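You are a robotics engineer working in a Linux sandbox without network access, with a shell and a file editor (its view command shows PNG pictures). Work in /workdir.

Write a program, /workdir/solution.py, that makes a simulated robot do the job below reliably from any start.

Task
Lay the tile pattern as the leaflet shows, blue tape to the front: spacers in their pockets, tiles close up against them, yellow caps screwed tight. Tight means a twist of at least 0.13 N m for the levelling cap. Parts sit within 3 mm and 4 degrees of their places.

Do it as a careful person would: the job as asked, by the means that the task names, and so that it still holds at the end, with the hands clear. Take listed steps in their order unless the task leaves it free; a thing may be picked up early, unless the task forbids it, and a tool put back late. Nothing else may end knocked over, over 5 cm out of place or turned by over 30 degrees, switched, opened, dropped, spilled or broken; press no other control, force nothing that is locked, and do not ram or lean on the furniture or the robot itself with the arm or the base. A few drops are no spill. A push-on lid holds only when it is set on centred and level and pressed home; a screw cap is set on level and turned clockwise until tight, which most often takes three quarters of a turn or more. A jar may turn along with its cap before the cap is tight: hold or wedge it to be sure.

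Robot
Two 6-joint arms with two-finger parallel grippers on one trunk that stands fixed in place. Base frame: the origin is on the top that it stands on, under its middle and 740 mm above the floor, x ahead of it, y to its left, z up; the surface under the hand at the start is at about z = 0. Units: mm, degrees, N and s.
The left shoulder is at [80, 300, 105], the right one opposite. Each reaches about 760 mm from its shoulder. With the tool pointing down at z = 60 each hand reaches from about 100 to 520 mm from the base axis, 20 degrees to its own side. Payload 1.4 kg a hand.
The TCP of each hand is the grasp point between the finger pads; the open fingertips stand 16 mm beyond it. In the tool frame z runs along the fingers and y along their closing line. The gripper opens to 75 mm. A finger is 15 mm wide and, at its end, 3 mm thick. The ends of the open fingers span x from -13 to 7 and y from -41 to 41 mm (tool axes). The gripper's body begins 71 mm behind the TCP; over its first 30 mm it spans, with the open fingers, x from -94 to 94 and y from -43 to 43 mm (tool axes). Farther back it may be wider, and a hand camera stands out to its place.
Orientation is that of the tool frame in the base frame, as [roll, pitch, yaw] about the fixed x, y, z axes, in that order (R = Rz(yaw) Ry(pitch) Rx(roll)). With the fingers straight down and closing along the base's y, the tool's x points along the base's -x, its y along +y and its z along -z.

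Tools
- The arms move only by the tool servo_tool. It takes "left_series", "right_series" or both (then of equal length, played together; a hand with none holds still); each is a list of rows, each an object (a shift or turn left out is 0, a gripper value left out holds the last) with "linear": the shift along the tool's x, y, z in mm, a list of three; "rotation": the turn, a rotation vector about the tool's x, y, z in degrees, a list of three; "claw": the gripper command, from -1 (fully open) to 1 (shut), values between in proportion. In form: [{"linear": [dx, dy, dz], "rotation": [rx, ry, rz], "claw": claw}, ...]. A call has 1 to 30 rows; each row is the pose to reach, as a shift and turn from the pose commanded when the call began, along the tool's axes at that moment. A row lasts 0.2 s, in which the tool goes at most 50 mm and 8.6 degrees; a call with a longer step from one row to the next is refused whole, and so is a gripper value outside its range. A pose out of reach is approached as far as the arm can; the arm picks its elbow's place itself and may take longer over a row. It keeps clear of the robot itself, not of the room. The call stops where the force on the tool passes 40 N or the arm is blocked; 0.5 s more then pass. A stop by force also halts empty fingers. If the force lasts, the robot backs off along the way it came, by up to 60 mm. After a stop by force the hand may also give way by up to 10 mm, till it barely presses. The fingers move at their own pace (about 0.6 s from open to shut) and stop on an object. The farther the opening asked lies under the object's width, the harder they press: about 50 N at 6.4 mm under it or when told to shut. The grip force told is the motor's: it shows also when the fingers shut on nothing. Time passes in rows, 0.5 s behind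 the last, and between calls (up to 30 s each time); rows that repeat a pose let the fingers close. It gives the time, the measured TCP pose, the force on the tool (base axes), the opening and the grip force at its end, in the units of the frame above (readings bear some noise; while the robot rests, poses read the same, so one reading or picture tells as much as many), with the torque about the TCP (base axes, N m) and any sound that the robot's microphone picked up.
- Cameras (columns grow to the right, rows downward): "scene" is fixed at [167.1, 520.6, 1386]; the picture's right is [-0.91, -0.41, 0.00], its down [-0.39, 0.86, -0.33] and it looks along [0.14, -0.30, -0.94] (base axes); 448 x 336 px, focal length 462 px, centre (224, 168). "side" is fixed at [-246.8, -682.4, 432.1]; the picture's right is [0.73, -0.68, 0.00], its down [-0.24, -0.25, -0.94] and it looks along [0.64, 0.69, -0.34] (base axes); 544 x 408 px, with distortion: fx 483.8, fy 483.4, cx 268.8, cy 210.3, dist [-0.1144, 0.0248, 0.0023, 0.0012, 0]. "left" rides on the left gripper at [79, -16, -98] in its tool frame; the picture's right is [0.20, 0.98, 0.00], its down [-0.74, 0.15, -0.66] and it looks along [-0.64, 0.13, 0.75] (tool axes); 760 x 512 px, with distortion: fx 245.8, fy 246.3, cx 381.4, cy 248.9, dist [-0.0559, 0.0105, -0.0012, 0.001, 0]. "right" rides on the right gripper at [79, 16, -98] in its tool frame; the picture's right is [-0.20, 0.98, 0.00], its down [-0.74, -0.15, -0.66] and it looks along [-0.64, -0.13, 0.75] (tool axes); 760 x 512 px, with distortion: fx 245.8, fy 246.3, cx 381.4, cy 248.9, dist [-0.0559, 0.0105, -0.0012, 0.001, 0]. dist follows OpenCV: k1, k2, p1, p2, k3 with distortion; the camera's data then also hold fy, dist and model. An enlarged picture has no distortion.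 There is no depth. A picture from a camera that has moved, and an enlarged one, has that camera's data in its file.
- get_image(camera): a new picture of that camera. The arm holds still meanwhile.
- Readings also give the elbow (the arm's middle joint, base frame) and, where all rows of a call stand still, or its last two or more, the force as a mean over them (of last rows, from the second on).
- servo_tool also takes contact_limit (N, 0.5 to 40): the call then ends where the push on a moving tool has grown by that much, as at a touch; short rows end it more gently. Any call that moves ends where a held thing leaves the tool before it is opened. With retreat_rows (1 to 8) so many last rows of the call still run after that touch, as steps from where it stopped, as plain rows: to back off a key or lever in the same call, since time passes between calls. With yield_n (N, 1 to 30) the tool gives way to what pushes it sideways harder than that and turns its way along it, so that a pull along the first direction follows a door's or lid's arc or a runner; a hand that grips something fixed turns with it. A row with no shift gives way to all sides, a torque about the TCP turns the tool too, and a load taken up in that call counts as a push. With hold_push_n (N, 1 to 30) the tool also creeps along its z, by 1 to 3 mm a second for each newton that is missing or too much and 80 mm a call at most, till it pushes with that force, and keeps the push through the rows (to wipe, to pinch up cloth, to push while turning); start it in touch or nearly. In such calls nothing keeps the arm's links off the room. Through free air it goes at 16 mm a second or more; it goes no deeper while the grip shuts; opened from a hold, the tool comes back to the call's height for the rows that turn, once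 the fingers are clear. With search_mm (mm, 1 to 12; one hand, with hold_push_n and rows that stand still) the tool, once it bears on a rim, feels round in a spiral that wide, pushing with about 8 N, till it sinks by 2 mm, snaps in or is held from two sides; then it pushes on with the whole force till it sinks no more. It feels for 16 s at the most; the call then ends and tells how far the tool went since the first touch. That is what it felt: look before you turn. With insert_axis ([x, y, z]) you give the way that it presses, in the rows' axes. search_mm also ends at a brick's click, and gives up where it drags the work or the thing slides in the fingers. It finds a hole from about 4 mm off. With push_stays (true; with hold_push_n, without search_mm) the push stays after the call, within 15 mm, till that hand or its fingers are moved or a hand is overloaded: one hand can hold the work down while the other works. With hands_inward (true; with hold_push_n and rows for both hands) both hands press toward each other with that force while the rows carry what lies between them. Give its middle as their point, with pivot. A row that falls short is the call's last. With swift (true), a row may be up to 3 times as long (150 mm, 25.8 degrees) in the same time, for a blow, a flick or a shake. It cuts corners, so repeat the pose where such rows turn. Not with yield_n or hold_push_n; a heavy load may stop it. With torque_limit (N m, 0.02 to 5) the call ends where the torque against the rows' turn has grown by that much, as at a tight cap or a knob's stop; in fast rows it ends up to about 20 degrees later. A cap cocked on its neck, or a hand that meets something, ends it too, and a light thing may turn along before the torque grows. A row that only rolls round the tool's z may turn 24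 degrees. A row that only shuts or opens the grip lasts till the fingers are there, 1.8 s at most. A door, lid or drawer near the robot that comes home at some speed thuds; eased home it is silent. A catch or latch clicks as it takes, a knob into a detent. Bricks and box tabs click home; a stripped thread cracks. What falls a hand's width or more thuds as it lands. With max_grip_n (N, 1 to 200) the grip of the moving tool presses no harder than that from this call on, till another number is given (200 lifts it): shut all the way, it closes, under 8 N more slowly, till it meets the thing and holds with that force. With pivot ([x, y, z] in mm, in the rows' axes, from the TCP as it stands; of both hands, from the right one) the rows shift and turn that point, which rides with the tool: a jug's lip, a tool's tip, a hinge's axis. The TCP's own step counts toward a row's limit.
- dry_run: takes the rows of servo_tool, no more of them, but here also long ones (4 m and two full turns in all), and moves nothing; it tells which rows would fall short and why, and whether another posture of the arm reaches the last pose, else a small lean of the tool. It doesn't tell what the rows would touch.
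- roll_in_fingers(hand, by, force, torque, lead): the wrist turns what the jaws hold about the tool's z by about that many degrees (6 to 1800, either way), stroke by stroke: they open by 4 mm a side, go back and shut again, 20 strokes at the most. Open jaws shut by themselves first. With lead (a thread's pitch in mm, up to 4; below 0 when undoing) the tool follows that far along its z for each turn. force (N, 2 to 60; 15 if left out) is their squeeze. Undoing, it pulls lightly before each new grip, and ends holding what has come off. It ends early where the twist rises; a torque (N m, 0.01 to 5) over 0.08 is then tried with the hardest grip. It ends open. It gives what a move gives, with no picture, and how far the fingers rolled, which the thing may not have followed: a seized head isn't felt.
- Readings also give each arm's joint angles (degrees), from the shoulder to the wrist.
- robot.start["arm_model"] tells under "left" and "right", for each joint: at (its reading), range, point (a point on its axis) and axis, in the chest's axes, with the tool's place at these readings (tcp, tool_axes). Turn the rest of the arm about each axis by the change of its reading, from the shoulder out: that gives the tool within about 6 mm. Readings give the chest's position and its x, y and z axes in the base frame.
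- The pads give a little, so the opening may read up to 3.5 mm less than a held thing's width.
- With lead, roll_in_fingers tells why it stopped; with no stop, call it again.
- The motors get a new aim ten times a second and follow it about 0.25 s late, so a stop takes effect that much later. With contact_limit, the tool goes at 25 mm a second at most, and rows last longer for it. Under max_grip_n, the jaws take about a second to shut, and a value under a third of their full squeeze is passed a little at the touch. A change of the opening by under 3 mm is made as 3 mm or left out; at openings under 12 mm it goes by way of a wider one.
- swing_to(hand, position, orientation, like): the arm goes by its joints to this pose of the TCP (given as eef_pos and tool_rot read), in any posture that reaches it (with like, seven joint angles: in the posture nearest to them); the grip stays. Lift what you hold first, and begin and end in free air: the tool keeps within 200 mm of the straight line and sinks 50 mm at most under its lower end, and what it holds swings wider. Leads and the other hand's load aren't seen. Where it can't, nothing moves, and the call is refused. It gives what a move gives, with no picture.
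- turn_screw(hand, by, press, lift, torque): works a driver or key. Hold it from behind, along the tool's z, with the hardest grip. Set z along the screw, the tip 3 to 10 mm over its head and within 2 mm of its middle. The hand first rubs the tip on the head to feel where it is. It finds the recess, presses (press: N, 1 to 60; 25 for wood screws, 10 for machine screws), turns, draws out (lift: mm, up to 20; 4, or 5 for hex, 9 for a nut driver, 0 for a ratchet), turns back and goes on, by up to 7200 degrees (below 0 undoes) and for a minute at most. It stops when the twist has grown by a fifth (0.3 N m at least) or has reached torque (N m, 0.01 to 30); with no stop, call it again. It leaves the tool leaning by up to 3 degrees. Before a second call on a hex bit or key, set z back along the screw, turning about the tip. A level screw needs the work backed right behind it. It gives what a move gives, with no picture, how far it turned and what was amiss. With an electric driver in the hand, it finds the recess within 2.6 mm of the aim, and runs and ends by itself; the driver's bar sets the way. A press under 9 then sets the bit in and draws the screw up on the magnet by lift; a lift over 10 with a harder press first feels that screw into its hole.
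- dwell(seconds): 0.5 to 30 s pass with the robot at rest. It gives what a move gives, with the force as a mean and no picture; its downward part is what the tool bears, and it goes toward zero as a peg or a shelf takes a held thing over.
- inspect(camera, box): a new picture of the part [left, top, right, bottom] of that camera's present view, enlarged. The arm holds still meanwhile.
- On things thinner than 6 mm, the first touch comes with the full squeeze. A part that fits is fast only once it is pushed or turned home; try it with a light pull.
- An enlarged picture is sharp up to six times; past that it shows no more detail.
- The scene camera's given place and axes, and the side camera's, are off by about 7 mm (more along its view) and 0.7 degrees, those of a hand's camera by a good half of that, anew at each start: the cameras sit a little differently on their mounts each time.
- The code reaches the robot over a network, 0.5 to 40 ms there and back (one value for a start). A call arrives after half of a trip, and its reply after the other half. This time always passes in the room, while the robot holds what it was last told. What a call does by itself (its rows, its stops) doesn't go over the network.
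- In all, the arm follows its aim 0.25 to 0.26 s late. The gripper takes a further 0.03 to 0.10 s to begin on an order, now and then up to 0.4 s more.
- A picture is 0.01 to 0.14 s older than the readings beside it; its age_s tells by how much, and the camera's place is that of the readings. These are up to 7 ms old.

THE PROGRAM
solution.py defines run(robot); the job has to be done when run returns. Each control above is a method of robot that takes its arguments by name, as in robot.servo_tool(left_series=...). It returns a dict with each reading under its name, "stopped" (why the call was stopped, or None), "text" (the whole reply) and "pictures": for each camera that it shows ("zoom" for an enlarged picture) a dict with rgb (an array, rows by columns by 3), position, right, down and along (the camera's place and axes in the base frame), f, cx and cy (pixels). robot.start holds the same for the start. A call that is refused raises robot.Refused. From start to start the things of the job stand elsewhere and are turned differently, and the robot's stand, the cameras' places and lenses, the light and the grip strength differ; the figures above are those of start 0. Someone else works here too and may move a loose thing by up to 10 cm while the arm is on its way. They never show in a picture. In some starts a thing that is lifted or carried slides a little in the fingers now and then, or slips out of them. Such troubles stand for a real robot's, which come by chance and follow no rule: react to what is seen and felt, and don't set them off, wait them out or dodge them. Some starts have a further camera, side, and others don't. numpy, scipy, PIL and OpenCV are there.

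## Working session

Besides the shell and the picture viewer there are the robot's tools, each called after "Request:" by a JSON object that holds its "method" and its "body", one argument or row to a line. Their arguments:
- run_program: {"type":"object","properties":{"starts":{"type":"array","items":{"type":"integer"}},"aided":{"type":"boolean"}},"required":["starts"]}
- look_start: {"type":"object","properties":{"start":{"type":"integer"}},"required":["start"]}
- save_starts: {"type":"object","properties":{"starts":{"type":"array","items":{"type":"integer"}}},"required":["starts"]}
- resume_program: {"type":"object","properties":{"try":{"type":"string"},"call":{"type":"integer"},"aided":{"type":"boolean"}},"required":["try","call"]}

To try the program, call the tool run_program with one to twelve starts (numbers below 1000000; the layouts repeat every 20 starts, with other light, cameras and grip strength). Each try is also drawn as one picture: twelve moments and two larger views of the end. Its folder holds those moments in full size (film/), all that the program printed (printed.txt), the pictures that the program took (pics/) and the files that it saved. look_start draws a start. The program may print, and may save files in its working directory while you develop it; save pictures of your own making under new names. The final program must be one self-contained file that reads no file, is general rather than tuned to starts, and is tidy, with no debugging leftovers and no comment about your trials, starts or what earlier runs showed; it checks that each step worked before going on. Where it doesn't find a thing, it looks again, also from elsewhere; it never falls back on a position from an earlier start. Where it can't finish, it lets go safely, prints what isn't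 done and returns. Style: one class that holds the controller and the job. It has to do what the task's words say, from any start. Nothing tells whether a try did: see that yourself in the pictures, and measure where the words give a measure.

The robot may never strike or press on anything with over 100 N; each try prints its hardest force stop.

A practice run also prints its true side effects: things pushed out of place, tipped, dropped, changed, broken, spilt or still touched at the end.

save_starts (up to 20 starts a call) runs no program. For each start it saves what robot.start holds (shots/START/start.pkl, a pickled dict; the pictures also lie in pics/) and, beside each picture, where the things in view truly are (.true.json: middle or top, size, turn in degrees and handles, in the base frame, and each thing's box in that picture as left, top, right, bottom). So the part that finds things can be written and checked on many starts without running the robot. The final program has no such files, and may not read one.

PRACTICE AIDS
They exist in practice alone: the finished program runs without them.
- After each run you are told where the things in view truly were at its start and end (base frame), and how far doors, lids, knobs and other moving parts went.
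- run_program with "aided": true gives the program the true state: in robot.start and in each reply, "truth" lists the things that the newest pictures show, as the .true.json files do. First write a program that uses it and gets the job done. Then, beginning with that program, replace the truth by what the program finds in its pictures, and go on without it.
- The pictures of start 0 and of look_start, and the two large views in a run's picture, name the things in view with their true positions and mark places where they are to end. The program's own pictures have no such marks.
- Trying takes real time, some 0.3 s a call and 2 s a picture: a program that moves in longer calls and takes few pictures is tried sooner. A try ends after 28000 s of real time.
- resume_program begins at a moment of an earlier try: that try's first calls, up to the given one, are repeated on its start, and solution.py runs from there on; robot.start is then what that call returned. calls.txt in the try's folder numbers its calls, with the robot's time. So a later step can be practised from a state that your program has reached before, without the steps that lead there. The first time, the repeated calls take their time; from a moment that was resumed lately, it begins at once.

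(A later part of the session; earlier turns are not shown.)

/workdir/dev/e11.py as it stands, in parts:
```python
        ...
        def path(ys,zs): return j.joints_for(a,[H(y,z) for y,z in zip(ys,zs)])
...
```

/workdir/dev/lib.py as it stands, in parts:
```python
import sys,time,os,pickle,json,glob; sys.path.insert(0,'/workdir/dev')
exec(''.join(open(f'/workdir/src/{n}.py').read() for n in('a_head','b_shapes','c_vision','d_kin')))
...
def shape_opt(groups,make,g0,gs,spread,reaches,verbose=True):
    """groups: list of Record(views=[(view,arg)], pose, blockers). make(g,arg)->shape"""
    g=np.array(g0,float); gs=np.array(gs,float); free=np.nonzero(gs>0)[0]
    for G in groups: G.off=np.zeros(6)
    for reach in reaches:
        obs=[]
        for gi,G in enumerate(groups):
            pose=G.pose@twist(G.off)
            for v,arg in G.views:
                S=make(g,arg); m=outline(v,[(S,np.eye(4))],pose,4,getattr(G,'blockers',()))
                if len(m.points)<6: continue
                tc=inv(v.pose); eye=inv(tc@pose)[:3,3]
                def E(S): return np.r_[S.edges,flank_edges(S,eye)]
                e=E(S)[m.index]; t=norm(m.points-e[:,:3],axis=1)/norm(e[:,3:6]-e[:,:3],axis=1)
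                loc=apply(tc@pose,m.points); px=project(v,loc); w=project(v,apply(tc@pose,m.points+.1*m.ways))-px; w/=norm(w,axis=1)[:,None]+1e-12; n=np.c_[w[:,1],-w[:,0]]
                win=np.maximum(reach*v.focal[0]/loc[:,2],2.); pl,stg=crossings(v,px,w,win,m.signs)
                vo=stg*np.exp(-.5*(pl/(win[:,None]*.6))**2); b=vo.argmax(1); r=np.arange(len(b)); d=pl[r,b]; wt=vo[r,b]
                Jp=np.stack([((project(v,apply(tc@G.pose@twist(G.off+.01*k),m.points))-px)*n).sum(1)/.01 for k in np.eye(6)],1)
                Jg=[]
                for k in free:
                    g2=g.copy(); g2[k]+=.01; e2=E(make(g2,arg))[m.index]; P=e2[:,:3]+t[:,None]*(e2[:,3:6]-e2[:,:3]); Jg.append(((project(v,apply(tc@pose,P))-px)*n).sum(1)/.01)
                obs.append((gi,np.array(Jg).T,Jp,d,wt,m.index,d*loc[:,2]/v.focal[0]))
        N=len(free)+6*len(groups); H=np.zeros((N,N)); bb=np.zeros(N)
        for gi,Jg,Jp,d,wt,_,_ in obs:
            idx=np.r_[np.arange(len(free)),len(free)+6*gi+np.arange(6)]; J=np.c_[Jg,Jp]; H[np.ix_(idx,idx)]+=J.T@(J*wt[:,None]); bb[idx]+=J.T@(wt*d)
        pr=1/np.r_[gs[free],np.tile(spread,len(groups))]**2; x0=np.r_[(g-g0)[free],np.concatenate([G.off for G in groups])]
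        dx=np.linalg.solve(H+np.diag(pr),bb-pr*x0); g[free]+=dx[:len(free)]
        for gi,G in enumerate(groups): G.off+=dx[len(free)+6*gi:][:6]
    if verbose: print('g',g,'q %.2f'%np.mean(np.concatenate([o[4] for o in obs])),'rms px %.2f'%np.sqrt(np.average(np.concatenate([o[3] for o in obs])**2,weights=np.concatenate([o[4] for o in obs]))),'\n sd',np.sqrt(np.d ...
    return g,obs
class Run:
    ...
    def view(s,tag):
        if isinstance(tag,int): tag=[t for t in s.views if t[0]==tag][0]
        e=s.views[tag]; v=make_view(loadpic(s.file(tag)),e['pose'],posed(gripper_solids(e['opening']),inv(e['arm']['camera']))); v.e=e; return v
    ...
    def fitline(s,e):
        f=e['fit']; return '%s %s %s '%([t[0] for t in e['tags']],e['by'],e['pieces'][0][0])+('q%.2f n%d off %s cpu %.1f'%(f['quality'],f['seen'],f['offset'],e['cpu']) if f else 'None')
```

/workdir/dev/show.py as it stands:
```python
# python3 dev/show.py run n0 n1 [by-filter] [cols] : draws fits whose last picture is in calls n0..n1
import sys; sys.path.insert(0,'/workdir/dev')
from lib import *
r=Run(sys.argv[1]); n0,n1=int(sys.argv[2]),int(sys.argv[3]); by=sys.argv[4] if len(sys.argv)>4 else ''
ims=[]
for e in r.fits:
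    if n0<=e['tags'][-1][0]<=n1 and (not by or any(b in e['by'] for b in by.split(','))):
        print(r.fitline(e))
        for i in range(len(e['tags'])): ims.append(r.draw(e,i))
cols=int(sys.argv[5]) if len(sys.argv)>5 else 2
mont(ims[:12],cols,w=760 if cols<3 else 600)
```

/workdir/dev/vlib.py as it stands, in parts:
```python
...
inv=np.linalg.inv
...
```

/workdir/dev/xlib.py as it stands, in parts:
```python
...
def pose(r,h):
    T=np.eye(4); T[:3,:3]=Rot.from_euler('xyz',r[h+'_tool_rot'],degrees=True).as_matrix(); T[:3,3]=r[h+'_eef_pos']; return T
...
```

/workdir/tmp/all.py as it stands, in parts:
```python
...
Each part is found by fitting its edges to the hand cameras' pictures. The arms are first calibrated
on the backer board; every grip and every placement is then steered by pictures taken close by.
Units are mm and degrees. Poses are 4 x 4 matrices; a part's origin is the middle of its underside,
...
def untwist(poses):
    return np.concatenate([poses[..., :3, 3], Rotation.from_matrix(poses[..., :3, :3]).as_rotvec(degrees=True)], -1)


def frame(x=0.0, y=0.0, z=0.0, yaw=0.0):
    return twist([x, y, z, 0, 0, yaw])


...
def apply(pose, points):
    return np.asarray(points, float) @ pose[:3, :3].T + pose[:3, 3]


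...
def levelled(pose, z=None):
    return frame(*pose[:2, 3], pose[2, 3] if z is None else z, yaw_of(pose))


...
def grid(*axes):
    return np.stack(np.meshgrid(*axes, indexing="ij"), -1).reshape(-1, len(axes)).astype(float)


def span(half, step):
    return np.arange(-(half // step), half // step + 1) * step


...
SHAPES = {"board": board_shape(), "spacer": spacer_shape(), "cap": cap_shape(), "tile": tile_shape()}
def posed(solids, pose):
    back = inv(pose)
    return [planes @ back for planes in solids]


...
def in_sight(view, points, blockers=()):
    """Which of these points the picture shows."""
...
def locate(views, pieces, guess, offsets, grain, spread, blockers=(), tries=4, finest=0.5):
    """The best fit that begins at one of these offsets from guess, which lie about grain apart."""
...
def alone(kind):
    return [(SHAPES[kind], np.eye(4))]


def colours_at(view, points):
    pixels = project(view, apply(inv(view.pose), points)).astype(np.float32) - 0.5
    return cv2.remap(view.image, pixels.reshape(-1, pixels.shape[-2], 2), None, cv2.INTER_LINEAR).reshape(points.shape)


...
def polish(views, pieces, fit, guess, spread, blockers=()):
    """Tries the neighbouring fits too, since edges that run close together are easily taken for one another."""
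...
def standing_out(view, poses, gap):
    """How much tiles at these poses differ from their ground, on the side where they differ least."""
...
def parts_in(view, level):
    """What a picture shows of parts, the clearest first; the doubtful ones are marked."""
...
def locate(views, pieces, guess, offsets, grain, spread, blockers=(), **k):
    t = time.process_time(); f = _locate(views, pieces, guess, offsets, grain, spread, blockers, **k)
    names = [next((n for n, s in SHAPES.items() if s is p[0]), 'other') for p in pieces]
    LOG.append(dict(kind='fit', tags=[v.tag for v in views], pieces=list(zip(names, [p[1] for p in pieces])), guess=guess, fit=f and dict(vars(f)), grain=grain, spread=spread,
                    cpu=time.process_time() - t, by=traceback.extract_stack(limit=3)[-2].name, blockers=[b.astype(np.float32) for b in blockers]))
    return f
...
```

```bash
cd /workdir && cat > dev/sv4.py <<'P'
import sys; sys.path.insert(0,'/workdir/dev')
from lib import *
def truth(s):
    T=[]
    for f in glob.glob(f'/workdir/shots/{s}/pics/*.true.json'):
        for t in json.load(open(f))['things']:
            if not any(u['name']==t['name'] and u['centre']==t['centre'] for u in T): T.append(t)
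    return T
out=[]
for d in sorted(glob.glob('/workdir/runs/01[2-6]_start*')):
    try: r=Run(d)
    except Exception as e: continue
    s=int(d.split('start')[1]); T=truth(s%20); b=[t for t in T if t['name']=='backer board'][0]
    ns=[e['n'] for e in r.log if e['kind']=='note' and e['text'].startswith('survey')][:9]
    for n in ns:
        try: v=r.view(n)
        except Exception: continue
        B=v.e['board']; toT=frame(*b['centre'][:2],24,b['yaw'])@inv(B)
        for p in parts_in(v,B[2,3]-12):
            P=toT@p.pose; c=np.array([t['centre'][:2] for t in T if p.kind in t['name']]); dist=norm(c-P[:2,3],axis=1).min()
            if p.kind=='tile':
                face=apply(p.pose,grid(span(42,3),span(18,6),[9])); ok=in_sight(v,face).reshape(29,7); col=colours_at(v,face).reshape(29,7,3)
                step=norm(col[2:]-col[:-2],axis=2)/(norm(col[2:]+col[:-2],axis=2)+60); step=step[ok[2:]&ok[:-2]]
                ev=np.percentile(step,90) if len(step)>10 else -1
                out.append((s,n,dist,p.sure,p.clarity,P[2,3],ev,standing_out(v,p.pose[None],4)[0],*p.hues))
pickle.dump(out,open('/workdir/tmp/sv4.pkl','wb'))
o=np.array(out); np.set_printoptions(precision=3,suppress=True)
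for name,m in (('true',o[:,2]<14),('false',o[:,2]>=14)):
    for su in (1,0):
        x=o[m&(o[:,3]==su)]; print(name,su,len(x)); print(np.percentile(x[:,4:8],[0,5,50,95,100],axis=0).T)
P
timeout 570 python3 dev/sv4.py
```

```text
true 1 156
[[ 2.016  2.287  2.938  3.643  4.112]
 [12.321 15.293 18.473 22.121 24.002]
 [ 0.001  0.003  0.013  0.092  0.119]
 [ 0.045  0.052  0.123  0.246  0.266]]
true 0 12
[[ 2.095  2.16   2.966  3.975  3.979]
 [15.232 15.321 18.407 23.308 23.724]
 [ 0.002  0.003  0.012  0.062  0.076]
 [ 0.     0.     0.     0.059  0.091]]
false 1 4
[[ 2.524  2.54   2.692  2.87   2.891]
 [14.745 15.281 22.065 29.244 29.85 ]
 [ 0.011  0.029  0.135  0.144  0.145]
 [ 0.036  0.036  0.037  0.187  0.214]]
false 0 65
[[ 1.775  1.93   2.329  2.797  2.994]
 [ 0.066  9.729 19.957 30.895 32.539]
 [ 0.005  0.048  0.147  0.22   0.248]
 [ 0.     0.002  0.02   0.085  0.202]]
```

```bash
cd /workdir && python3 - <<'P'
import pickle,numpy as np
np.set_printoptions(precision=3,suppress=True,linewidth=200)
o=np.array(pickle.load(open('tmp/sv4.pkl','rb')))
print(o[(o[:,2]>=14)&((o[:,3]==1)|(o[:,6]<0.09)|(o[:,7]>0.04))])
print(o[(o[:,2]<14)&(o[:,6]>0.06)])
print(o[(o[:,2]<14)&(o[:,7]<0.06)&(o[:,3]==1)])
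P
```

```text
[[ 11.     49.     47.562   0.      2.372  32.539   0.17    0.202   0.05    0.069]
 [ 11.     57.     48.447   0.      2.19   30.69    0.178   0.153   0.054   0.067]
 [ 11.     57.    115.879   0.      1.894  19.94    0.05    0.      0.021   0.029]
 [  3.     26.     51.467   0.      2.305   9.583   0.068   0.027   0.048   0.122]
 [  3.     28.     51.225   0.      2.352  12.766   0.071   0.017   0.049   0.112]
 [  5.     31.     43.613   0.      2.959   0.066   0.065   0.025   0.064   0.117]
 [  5.     55.     51.101   0.      2.373  25.35    0.248   0.08    0.06    0.092]
 [  9.     48.     50.659   0.      2.335  24.433   0.147   0.07    0.019   0.046]
 [ 11.     58.     20.34    0.      2.407  18.539   0.048   0.015  -0.042  -0.029]
 [  3.     22.     22.062   0.      2.112  18.269   0.082   0.02   -0.019   0.061]
 [  3.     24.     51.614   1.      2.633  18.321   0.145   0.036   0.048   0.093]
 [  3.     26.     52.329   0.      2.308  10.315   0.079   0.      0.048   0.12 ]
 [  3.     28.     51.107   0.      2.447  12.558   0.075   0.014   0.048   0.118]
 [  3.     57.     51.379   0.      2.216  21.384   0.188   0.067   0.054   0.091]
 [  5.     33.     16.767   0.      1.775  20.369   0.005   0.042   0.019   0.041]
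 [  5.     59.    143.555   0.      2.226  23.113   0.02    0.016   0.031   0.042]
 [  9.     22.     54.071   1.      2.751  29.85    0.135   0.038   0.021   0.042]
 [  9.     24.     17.759   0.      2.442  18.119   0.046   0.016  -0.285  -0.087]
 [  9.     28.     52.939   1.      2.524  25.81    0.134   0.036   0.025   0.052]
 [  9.     48.     47.517   0.      2.268  23.861   0.157   0.069   0.02    0.045]
 [  9.     52.     17.52    1.      2.891  14.745   0.011   0.214  -0.017  -0.012]
 [  9.     57.     54.603   0.      2.262  22.688   0.136   0.086   0.019   0.042]
 [ 11.     21.     48.473   0.      2.437  23.356   0.199   0.073   0.049   0.072]
 [ 11.     21.     48.058   0.      2.414  23.897   0.19    0.153   0.049   0.063]]
[[11.    28.     1.834  1.     2.425 16.937  0.118  0.1   -0.285 -0.058]
 [ 3.    22.     5.477  1.     3.121 18.62   0.062  0.052 -0.035 -0.008]
 [ 3.    22.    13.544  0.     2.223 18.574  0.076  0.009 -0.031  0.056]
 [ 3.    62.     7.627  1.     3.501 16.112  0.061  0.066 -0.225 -0.013]
 [ 5.    27.     2.502  1.     2.678 15.478  0.091  0.122  0.066  0.289]
 [ 5.    29.     0.246  1.     2.98  20.041  0.092  0.092  0.049  0.249]
 [ 5.    33.     1.367  1.     3.11  17.155  0.092  0.12  -0.244 -0.01 ]
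 [ 5.    59.     4.729  1.     3.205 18.302  0.105  0.136 -0.182 -0.016]
 [ 9.    22.     3.259  1.     3.38  17.531  0.068  0.133 -0.185 -0.032]
 [11.    26.     6.912  1.     2.825 19.405  0.066  0.055 -0.216 -0.06 ]
 [11.    28.     2.888  1.     2.414 17.07   0.109  0.097 -0.286 -0.059]
 [11.    58.     5.906  1.     2.921 21.411  0.092  0.076  0.071  0.223]
 [ 5.    27.     2.342  1.     2.678 14.933  0.099  0.12   0.067  0.289]
 [ 5.    29.     4.328  1.     2.902 19.228  0.087  0.097  0.052  0.254]
 [ 5.    31.     2.82   1.     2.589 16.234  0.065  0.101  0.051  0.221]
 [ 5.    33.     2.042  1.     3.074 17.55   0.119  0.122 -0.241 -0.01 ]
 [ 5.    59.     2.009  1.     3.199 18.466  0.092  0.137 -0.196 -0.015]
 [ 9.    22.     0.806  1.     3.269 18.494  0.072  0.13  -0.181 -0.034]]
[[11.    26.     3.84   1.     2.785 17.804  0.057  0.058 -0.215 -0.059]
 [ 3.    22.     5.477  1.     3.121 18.62   0.062  0.052 -0.035 -0.008]
 [ 3.    22.     6.626  1.     2.928 16.165  0.021  0.045  0.099  0.144]
 [ 3.    24.     5.821  1.     3.517 22.119  0.023  0.047  0.112  0.167]
 [ 3.    26.     5.082  1.     2.729 22.309  0.004  0.047  0.12   0.136]
 [ 5.    27.     1.63   1.     2.822 17.559  0.041  0.049 -0.027 -0.001]
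 [11.    26.     6.912  1.     2.825 19.405  0.066  0.055 -0.216 -0.06 ]
 [ 3.    22.     7.914  1.     3.27  16.933  0.021  0.052  0.099  0.144]
 [ 3.    22.     6.619  1.     3.122 18.986  0.059  0.053 -0.037 -0.008]
 [ 3.    24.     7.893  1.     3.192 19.043  0.022  0.05   0.114  0.175]
 [ 3.    26.     7.282  1.     3.177 23.533  0.005  0.048  0.12   0.138]
 [ 3.    28.     4.83   1.     2.441 20.208  0.003  0.053  0.127  0.135]
 [ 3.    62.     8.901  1.     3.205 22.827  0.01   0.053  0.04   0.12 ]
 [ 5.    27.     2.873  1.     2.789 17.159  0.038  0.05  -0.026 -0.001]
 [ 9.    28.     0.798  1.     3.016 22.129  0.049  0.059 -0.241 -0.079]]
```

```bash
cd /workdir && tail -32 runs/013_start11/notes.txt | cut -c1-170; python3 - <<'P'
import sys; sys.path.insert(0,'/workdir/dev')
from lib import *
r=Run('013_start11')
for e in r.fits[-16:]: print(r.fitline(e))
P
```

```text
[396 572s]   aim x4 0.4 1.0 0.6 0.1 -0.0 -0.4
[398 576s]   wiggle 0.7 0.6 -7.9 0.2 -0.3 -0.1 -> 0.2 0.7 -7.2 -0.1 -0.1 0.0
[400 576s]   sight q 0.63 0.49 inhand 0.0 -0.2 -3.6 -0.6 -1.8 0.1 | board 0.9 -1.1 -0.4 -0.2 -0.2 0.1 | off -0.9 1.6 1.9 -0.3 -1.7 0.0 | F -1.4 0.2 2.3
[401 579s] SETBACK the tile does not go down
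[404 582s]   sight q 0.60 0.48 inhand 0.0 0.0 -2.9 0.1 -0.6 0.1 | board -2.3 -2.8 1.0 -0.5 0.0 -0.3 | off 2.2 2.0 18.0 0.4 -0.5 0.4 | F 1.1 -2.6 -0.4
[406 586s]   aim x2 0.0 0.7 0.2 0.4 0.0 0.0
[409 588s]   sight q 0.61 0.51 inhand -0.0 0.0 0.0 0.0 0.0 0.0 | board -0.1 0.2 -0.6 0.3 -0.0 -0.1 | off -0.9 0.6 0.6 -0.7 -0.0 0.1 | F 1.9 -0.4 2.5
[413 591s]   check q 0.50 0.59 -90.7 -79.1 0.4 -0.1 0.1 -20.0
[413 591s] bring cream 190.9 -29.4 left cost 10 lean 0 to 104.0 59.0 0.0 
[416 598s]   aim x1 0.6 0.3 -0.3 0.2 0.1 0.0
[417 599s]   took; seen off -0.5 -0.4 1.8 -0.4 -0.2 -0.1 width 49.0
[420 603s] SETBACK the board is not where it was
[423 611s]   sight q 0.69 0.50 inhand 0.0 0.0 -0.1 0.1 -0.0 0.0 | board 2.0 0.6 0.0 -0.0 -0.2 0.1 | off -2.5 0.9 21.0 0.1 0.4 0.2 | F -2.4 2.5 -1.6
[427 619s]   aim x4 -0.1 -0.6 0.5 -0.1 0.0 0.4
[430 620s]   sight q 0.64 0.51 inhand -0.0 -0.0 0.1 -0.1 0.1 0.0 | board -1.0 -1.5 -0.1 -0.1 0.1 -0.1 | off 1.1 2.0 0.4 0.0 0.0 0.2 | F 1.8 -0.1 3.1
[434 624s]   check q 0.50 0.62 -88.4 -78.5 0.4 -0.0 0.1 -19.9
[434 624s] bring cream 194.1 -29.5 left cost 20 lean 0 to 104.0 59.0 0.0 
[440 635s]   aim x4 0.1 0.2 -1.5 0.0 0.0 0.1
[441 636s]   took; seen off 0.8 -0.6 0.7 -0.0 -0.2 -0.1 width 49.1
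[444 640s]   sight q 0.72 0.50 inhand -0.1 -0.1 -0.3 0.3 0.2 0.2 | board 2.4 2.7 -0.7 0.4 -0.0 0.3 | off -2.1 -4.8 19.3 -0.0 0.2 -0.2 | F 1.1 -0.6 -0.7
[448 647s]   aim x4 -0.2 -0.4 1.1 -0.1 0.1 -0.1
[450 651s]   wiggle 1.2 0.0 -2.9 -0.2 0.3 -0.3 -> 0.7 0.5 -3.1 -0.1 0.0 -0.2
[452 651s]   sight q 0.69 0.48 inhand -0.0 0.0 0.1 0.0 -0.1 0.0 | board 0.1 -0.7 0.8 -0.1 0.0 0.2 | off -0.6 0.8 0.5 0.2 -0.1 0.0 | F 3.3 -1.5 0.6
[456 654s]   check q 0.49 0.67 103.3 59.7 0.5 0.1 -0.2 0.1
[459 660s]   aim x2 0.2 -0.1 -1.0 0.4 -0.0 0.0
[464 664s]   check q 0.53 0.61 103.0 57.5 0.7 -0.3 -0.0 0.7
[469 672s]   aim x4 0.8 -1.6 0.9 -0.2 -0.2 0.3
[474 676s]   check q 0.53 0.54 103.3 56.3 2.1 0.9 -2.4 0.7
[479 684s]   aim x4 -2.3 -0.4 0.3 0.3 -0.1 0.3
[484 688s]   check q 0.53 0.63 103.4 56.1 2.0 0.8 -2.6 0.6
[488 695s]   aim x3 -0.1 -0.7 -0.9 -0.1 0.0 0.1
[493 698s]   check q 0.50 0.63 103.3 55.6 1.8 0.9 -2.4 0.4
[434] sight_part tile q0.62 n400 off [-0.11 -0.06  0.01 -0.06  0.13 -0.1 ] cpu 0.4
[436] sight_part tile q0.60 n365 off [ 0.75 -0.64  0.72 -0.08 -0.19 -0.09] cpu 0.3
[444] sight_held tile q0.72 n351 off [-0.12 -0.14 -0.31  0.4   0.24  0.2 ] cpu 0.2
[443, 444] sight_board board q0.50 n1336 off [ 2.36  2.75 -0.66  0.36 -0.01  0.31] cpu 0.7
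[452] sight_held tile q0.69 n355 off [-0.02  0.02  0.08 -0.01 -0.05  0.03] cpu 0.2
[451, 452] sight_board board q0.48 n1345 off [ 0.12 -0.66  0.84 -0.1   0.01  0.2 ] cpu 0.6
[455, 456] sight_board board q0.49 n1347 off [-0.95  0.62 -0.6   0.12  0.24 -0.1 ] cpu 0.6
[456] sight_part tile q0.67 n398 off [-0.1  -0.05  0.02 -0.09 -0.1   0.04] cpu 0.4
[463, 464] sight_board board q0.53 n1571 off [ 0.2   0.52  0.51 -0.04  0.01  0.03] cpu 0.7
[464] sight_part tile q0.61 n430 off [-0.29  3.53  0.67 -0.2   0.01  0.67] cpu 0.4
[473, 474] sight_board board q0.53 n1559 off [-0.1   0.05 -0.01 -0.02  0.08  0.06] cpu 0.7
[474] sight_part tile q0.54 n448 off [ 0.33  2.28  2.    0.81 -2.48  0.72] cpu 0.4
[483, 484] sight_board board q0.53 n1566 off [ 0.5  -0.28 -0.15 -0.07 -0.17 -0.07] cpu 0.7
[484] sight_part tile q0.63 n445 off [ 0.07  2.06  1.98  0.79 -2.57  0.61] cpu 0.4
[492, 493] sight_board board q0.50 n1561 off [-1.08 -0.24 -0.03 -0.11  0.15  0.12] cpu 0.7
[493] sight_part tile q0.63 n446 off [-0.05  1.59  1.8   0.88 -2.46  0.38] cpu 0.4
```

```bash
cd /workdir && python3 dev/show.py 013_start11 464 493 sight_part 2
```

```text
[464] sight_part tile q0.61 n430 off [-0.29  3.53  0.67 -0.2   0.01  0.67] cpu 0.4
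[474] sight_part tile q0.54 n448 off [ 0.33  2.28  2.    0.81 -2.48  0.72] cpu 0.4
[484] sight_part tile q0.63 n445 off [ 0.07  2.06  1.98  0.79 -2.57  0.61] cpu 0.4
[493] sight_part tile q0.63 n446 off [-0.05  1.59  1.8   0.88 -2.46  0.38] cpu 0.4
```

View /workdir/tmp/a.png

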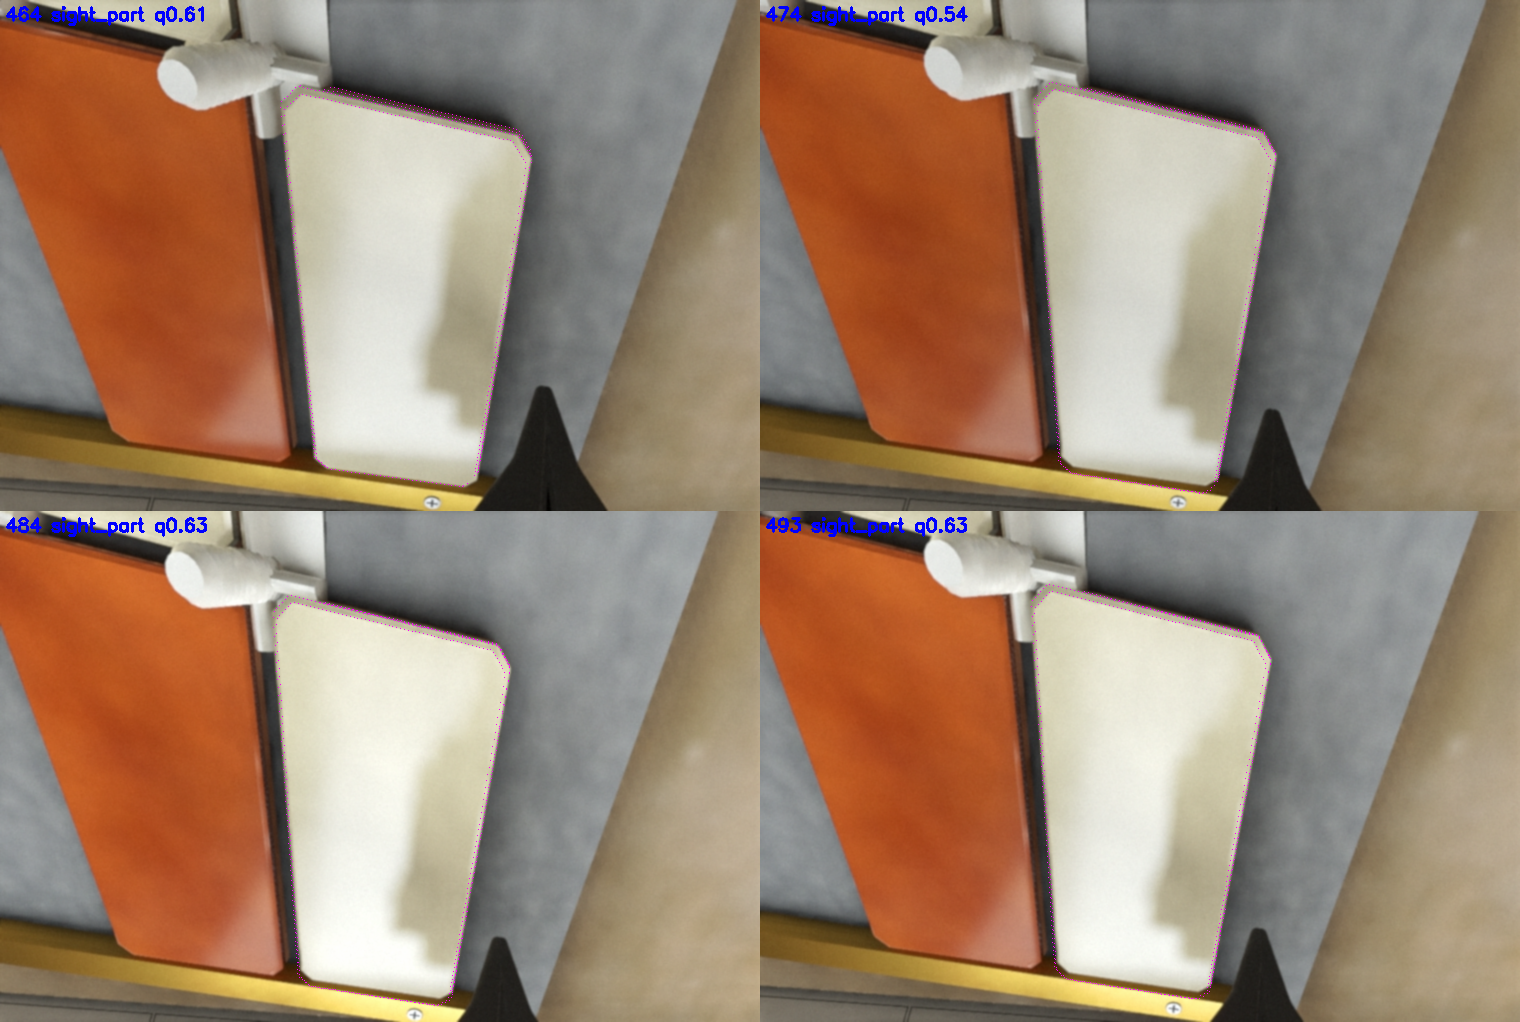

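```bash
cd /workdir && cat > dev/t.py <<'P'
import sys; sys.path.insert(0,'/workdir/dev')
from lib import *
res=[];sag=[]
for d in sorted(glob.glob('/workdir/runs/01[2-6]_start*')):
    try: r=Run(d)
    except Exception: continue
    for e in r.log:
        if e['kind']=='follow' and e['rows']>8 and not e['k'].get('swift'):
            a=e['after']; res.append(e['goal']+a['play']-a['motors']); sag.append(a['sag'])
res=np.array(res); print(len(res)); print(np.percentile(np.abs(res),[50,90,99,100],axis=0)); print(np.percentile(sag,[0,50,100],axis=0))
for d in ('013_start11','013_start9','013_start5','014_start11'):
    r=Run(d); B=None
    for e in r.fits:
        if e['by']=='sight_board' and e['fit']: B=e['fit']['pose']
        if e['by']=='sight_part' and e['pieces'][0][0]=='tile' and e['spread'][3]==3 and e['fit']:
            v=r.view(e['tags'][0]); g=B@levelled(inv(B)@e['guess'],0); bl=e['blockers']+posed(SHAPES['board'].solids,B)
            sp=np.array([6,6,.3,.15,.15,4]); f=locate([v],alone('tile'),g,grid(span(6,1.5),span(6,1.5),[0],[0],[0],span(4,2)),1.5,sp,bl,tries=3)
            f=polish([v],alone('tile'),f,g,sp,bl)
            print(d,e['tags'][0][0],'free q%.2f'%e['fit']['quality'],untwist(inv(B)@e['fit']['pose']),'flat q%.2f'%f.quality,untwist(inv(B)@f.pose))
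P
python3 dev/t.py
```

```text
299
[[0.1  0.19 0.27 0.2  0.15 0.15]
 [0.25 0.48 0.7  0.52 0.43 0.4 ]
 [0.64 1.03 1.41 1.43 0.71 0.8 ]
 [2.31 1.85 4.51 4.85 4.92 2.53]]
[[-0.31 -0.93 -0.83 -1.42 -3.   -0.3 ]
 [-0.01 -0.05 -0.05  0.02 -0.01  0.  ]
 [ 0.26  0.68  1.    0.62  0.4   0.37]]
013_start11 268 free q0.62 [-104.06    0.82   -0.02   -0.13    0.17    0.07] flat q0.61 [-104.03    0.82   -0.05   -0.03    0.09    0.07]
013_start11 288 free q0.71 [103.95   0.28   0.68  -0.01  -0.05   0.37] flat q0.70 [103.98   0.29   0.59   0.    -0.07   0.36]
013_start11 306 free q0.73 [ 0.33 -0.48  0.08 -0.23 -0.17 -0.41] flat q0.73 [ 0.31 -0.46  0.11 -0.04 -0.11 -0.41]
013_start11 349 free q0.45 [-104.16   59.85   -2.69   -0.57   -3.47   -0.18] flat q0.50 [-104.27   59.68   -0.29   -0.01    0.06    0.26]
013_start11 413 free q0.59 [-90.73 -79.14   0.37  -0.07   0.05 -19.96] flat q0.59 [-90.71 -79.13   0.3   -0.01  -0.01 -19.96]
013_start11 434 free q0.62 [-88.37 -78.53   0.38  -0.01   0.14 -19.91] flat q0.61 [-88.33 -78.53   0.28   0.02   0.04 -19.91]
013_start11 456 free q0.67 [103.31  59.72   0.48   0.09  -0.15   0.05] flat q0.66 [103.31  59.72   0.44   0.02  -0.12   0.05]
013_start11 464 free q0.61 [103.02  57.53   0.67  -0.2    0.01   0.67] flat q0.61 [103.05  57.54   0.57  -0.06  -0.03   0.68]
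013_start11 474 free q0.54 [103.36  56.28   2.     0.81  -2.48   0.72] flat q0.54 [102.93  56.2    0.62  -0.03  -0.09   0.66]
013_start11 484 free q0.63 [103.38  56.06   1.98   0.79  -2.57   0.61] flat q0.54 [103.05  55.91   0.51  -0.05  -0.17   0.54]
013_start11 493 free q0.63 [103.33  55.59   1.8    0.88  -2.46   0.38] flat q0.55 [103.02  55.44   0.24  -0.02  -0.09   0.33]
013_start9 152 free q0.78 [ 0.37  0.38 -0.07  0.22 -0.04 -0.02] flat q0.78 [ 0.35  0.36 -0.03  0.03 -0.01 -0.03]
013_start9 172 free q0.73 [-104.3     0.96   -0.48    0.1     0.17   -0.53] flat q0.72 [-104.24    0.94   -0.36   -0.      0.07   -0.53]Traceback (most recent call last):
  File "/workdir/dev/t.py", line 12, in <module>
    r=Run(d); B=None
  File "/workdir/dev/lib.py", line 43, in __init__
    s.d=d if os.path.isdir(d) else glob.glob(f'/workdir/runs/{d}')[0]; s.D=pickle.load(open(s.d+'/log.pkl','rb')); s.log=s.D['log']
                                                                                       ~~~~^^^^^^^^^^^^^^^^^^^^^
FileNotFoundError: [Errno 2] No such file or directory: '/workdir/runs/014_start11/log.pkl'
```

```bash
cd /workdir && cut -c1-150 runs/018_start5/notes.txt | grep -v "aim x" | tail -62; grep -o "torque[^|]*" runs/018_start5/notes.txt | head -3
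```

```text
[64 105s]  end -100 1.7 0.2 2.8 -0.1 0.2 -0.0 F 1.6 2.0 -1.3 T 0.06 0.01 0.03 w 24.4 g 9 
[66 108s]  back 0.7 0.9 -0.6 0.1 0.3 -0.3
[67 108s] SEEN True 0.3 0.5 9.4 0.1 0.3 -179.9
[71 119s]  end -100 2.0 -0.1 2.1 0.2 0.2 0.0 F 1.7 2.9 -0.3 T 0.01 0.01 0.09 w 22.8 g 12 
[73 122s]  back 0.7 -0.1 -1.8 0.2 0.2 0.2
[74 122s] SEEN True 0.3 1.1 8.0 -0.0 0.2 -179.9
[77 130s]  end -100 2.4 -0.5 2.3 -0.0 0.4 -0.0 F 2.4 2.7 0.4 T 0.03 0.01 0.04 w 24.4 g 8 
[79 134s]  back -0.7 -0.0 -1.9 0.2 0.1 -0.1
[80 134s] SEEN True -1.1 0.2 6.7 0.0 0.5 -179.9
[84 145s]  end -100 0.1 -0.4 2.9 -0.3 0.0 -0.0 F 3.3 4.1 0.6 T -0.06 0.03 0.08 w 23.8 g 8 
[86 148s]  back 1.2 0.3 -0.5 0.2 0.3 -0.2
[87 148s] SEEN True -0.3 0.8 5.4 -0.0 0.3 -179.9
[90 157s]  end -100 0.9 -0.4 1.5 0.1 0.3 0.0 F -0.2 1.2 0.4 T 0.02 -0.02 0.05 w 22.9 g 7 
[92 160s]  back -0.6 -0.6 -0.9 0.2 0.3 -0.1
[93 160s] SEEN True -1.4 0.3 4.3 -0.2 0.4 -179.9
[96 169s]  end -100 0.1 -0.5 3.1 0.1 0.1 0.0 F 2.4 2.9 0.6 T -0.05 0.01 0.00 w 23.8 g 10 
[98 173s]  back 0.3 -0.4 0.2 0.1 0.4 0.0
[99 173s] SEEN True -0.7 0.6 2.7 0.0 0.4 -179.9
[103 182s]  end -100 1.1 -0.2 2.7 -0.0 -0.1 0.0 F 1.6 2.6 -0.2 T -0.02 0.01 0.08 w 24.1 g 14 
[105 186s]  back 0.1 -0.4 -1.9 0.3 0.3 -0.3
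[106 186s] SEEN True -0.6 0.4 1.8 -0.1 0.4 -179.9
[109 192s] stopped in row 9 (right hand): the torque grew by the amount asked; the commanded pose is now the measured one STOPPED at 32 F 0.3 1.3 0.7 
[109 192s]  end 32 0.1 0.4 2.5 0.1 0.3 0.0 F 0.3 1.3 0.7 T -0.05 0.01 0.04 w 22.8 g 12 stopped in row 9 (right hand): the torque grew by the amount as
[111 195s]  back [-0.04  0.23 -0.23  0.12  0.18 -0.35] F -0.6 0.2 0.0 T -0.02 0.00 -0.04 w 37.8 g 0
[112 195s] SEEN True -0.1 -0.4 0.2 0.4 -0.0 -179.9
[114 198s] RAMP 10 1.5 1.4 F 0.3 2.3 4.2 T -0.02 0.03 0.07 w 24.1 g 12 
[115 199s] RAMP 10 3 2.5 F -3.0 -2.6 -0.9 T -0.01 -0.01 0.11 w 24.1 g 12 
[116 200s] RAMP 10 5 4.5 F -1.5 -1.0 0.2 T 0.01 0.02 0.16 w 24.3 g 12 
[117 200s] RAMP 10 7 6.6 F 0.5 1.0 1.4 T 0.00 0.03 0.06 w 24.3 g 12 
[118 201s] RAMP 10 10 9.6 F 1.2 1.6 1.2 T -0.03 0.02 0.12 w 24.3 g 12 
[119 202s] RAMP 10 14 14.0 F -2.4 -2.0 0.7 T 0.00 -0.01 0.05 w 24.1 g 12 
[120 203s] RAMP 10 20 20.1 F -1.3 -1.0 -0.3 T 0.02 0.02 0.06 w 23.7 g 9 
[121 204s] RAMP 10 28 28.2 F -0.3 0.5 0.6 T -0.01 0.02 0.09 w 22.6 g 9 
[122 205s] RAMP 10 38 37.0 F -0.9 -1.2 0.3 T -0.03 0.02 0.20 w 23.2 g 13 
[123 206s] RAMP 10 50 49.5 F -0.7 -0.3 1.0 T 0.00 -0.02 0.14 w 24.1 g 12 
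[124 208s] RAMP 10 65 65.2 F 0.5 0.3 1.8 T -0.05 -0.04 0.10 w 22.2 g 7 
[126 211s]  back [ 0.05  0.13  0.08  0.1   0.07 -0.47] F 4.0 3.8 0.7 T -0.04 0.11 -0.03 w 38.2 g 0
[127 211s] SEEN True -0.5 -0.0 0.8 0.2 0.4 -179.9
[129 214s] RAMP 20 1.5 2.0 F 0.4 0.1 0.7 T 0.03 0.01 0.00 w 24.1 g 18 
[130 215s] RAMP 20 3 3.0 F -0.1 -0.1 0.0 T -0.01 0.04 0.08 w 24.1 g 18 
[131 216s] RAMP 20 5 4.4 F -2.9 -3.7 0.7 T 0.02 -0.05 0.17 w 24.1 g 18 
[132 216s] RAMP 20 7 6.3 F 2.7 1.6 0.7 T -0.04 0.03 0.17 w 24.1 g 18 
[133 217s] RAMP 20 10 9.5 F -1.7 -1.4 0.0 T 0.02 0.03 0.17 w 24.1 g 19 
[134 218s] RAMP 20 14 13.6 F -1.1 -3.3 -0.6 T 0.01 0.05 0.13 w 23.8 g 18 
[135 219s] RAMP 20 20 20.0 F -3.0 -3.4 0.6 T 0.04 0.03 0.02 w 23.2 g 20 
[136 220s] RAMP 20 28 28.0 F -2.1 -0.4 0.6 T 0.04 0.01 0.08 w 22.5 g 16 
[137 221s] RAMP 20 38 36.6 F -1.6 -2.5 -0.1 T 0.01 -0.04 0.25 w 22.5 g 16 
[138 222s] RAMP 20 50 48.3 F -0.1 0.0 1.0 T 0.00 -0.01 0.29 w 23.4 g 21 
[139 224s] RAMP 20 65 65.4 F 2.0 1.3 1.2 T -0.04 -0.08 -0.02 w 17.2 g 18 
[141 227s]  back [-0.05 -0.27  0.73 -0.57  0.16 -0.16] F 2.0 1.9 0.4 T -0.03 0.03 -0.04 w 38.2 g 0
[142 227s] SEEN True 2.9 0.2 3.9 -13.1 1.9 -179.4
[144 229s] RAMP 200 1.5 1.3 F -0.5 -0.6 -0.6 T 0.08 0.00 0.06 w 22.3 g 52 
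[145 230s] RAMP 200 3 3.3 F -0.4 0.3 -0.7 T 0.00 -0.03 0.05 w 22.3 g 52 
[146 230s] RAMP 200 5 5.1 F 1.1 1.5 -0.1 T 0.03 0.02 0.03 w 22.3 g 52 
[147 231s] RAMP 200 7 7.0 F -1.3 -0.7 0.1 T 0.03 0.04 0.02 w 22.3 g 52 
[148 232s] RAMP 200 10 10.1 F -3.0 -2.6 -0.2 T 0.07 -0.02 0.05 w 22.3 g 51 
[149 233s] RAMP 200 14 14.0 F 0.3 1.2 1.8 T 0.03 0.02 0.03 w 22.3 g 52 
[150 233s] RAMP 200 20 20.0 F -1.2 -0.8 -0.1 T 0.05 -0.01 0.01 w 22.3 g 52 
[151 234s] RAMP 200 28 28.1 F -0.9 -0.4 0.3 T 0.01 -0.04 -0.01 w 22.3 g 52 
[152 235s] RAMP 200 38 38.0 F -3.4 -2.6 -1.1 T 0.08 -0.05 -0.02 w 22.3 g 52 
[153 236s] RAMP 200 50 50.5 F 2.8 3.5 0.6 T 0.00 0.02 0.01 w 22.3 g 52 
[154 237s] RAMP 200 65 65.5 F 1.4 1.4 0.0 T 0.06 0.00 0.04 w 22.3 g 52 
torque grew by the amount asked; the commanded pose is now the measured one STOPPED at 32 F 0.3 1.3 0.7 T -0.05 0.01 0.04 w 22.8 g 12 stopped in row 9 (right hand): the torque grew by the amount asked; the commanded pose is now the measured one
torque grew by the amount asked; the commanded pose is now the measured one
```

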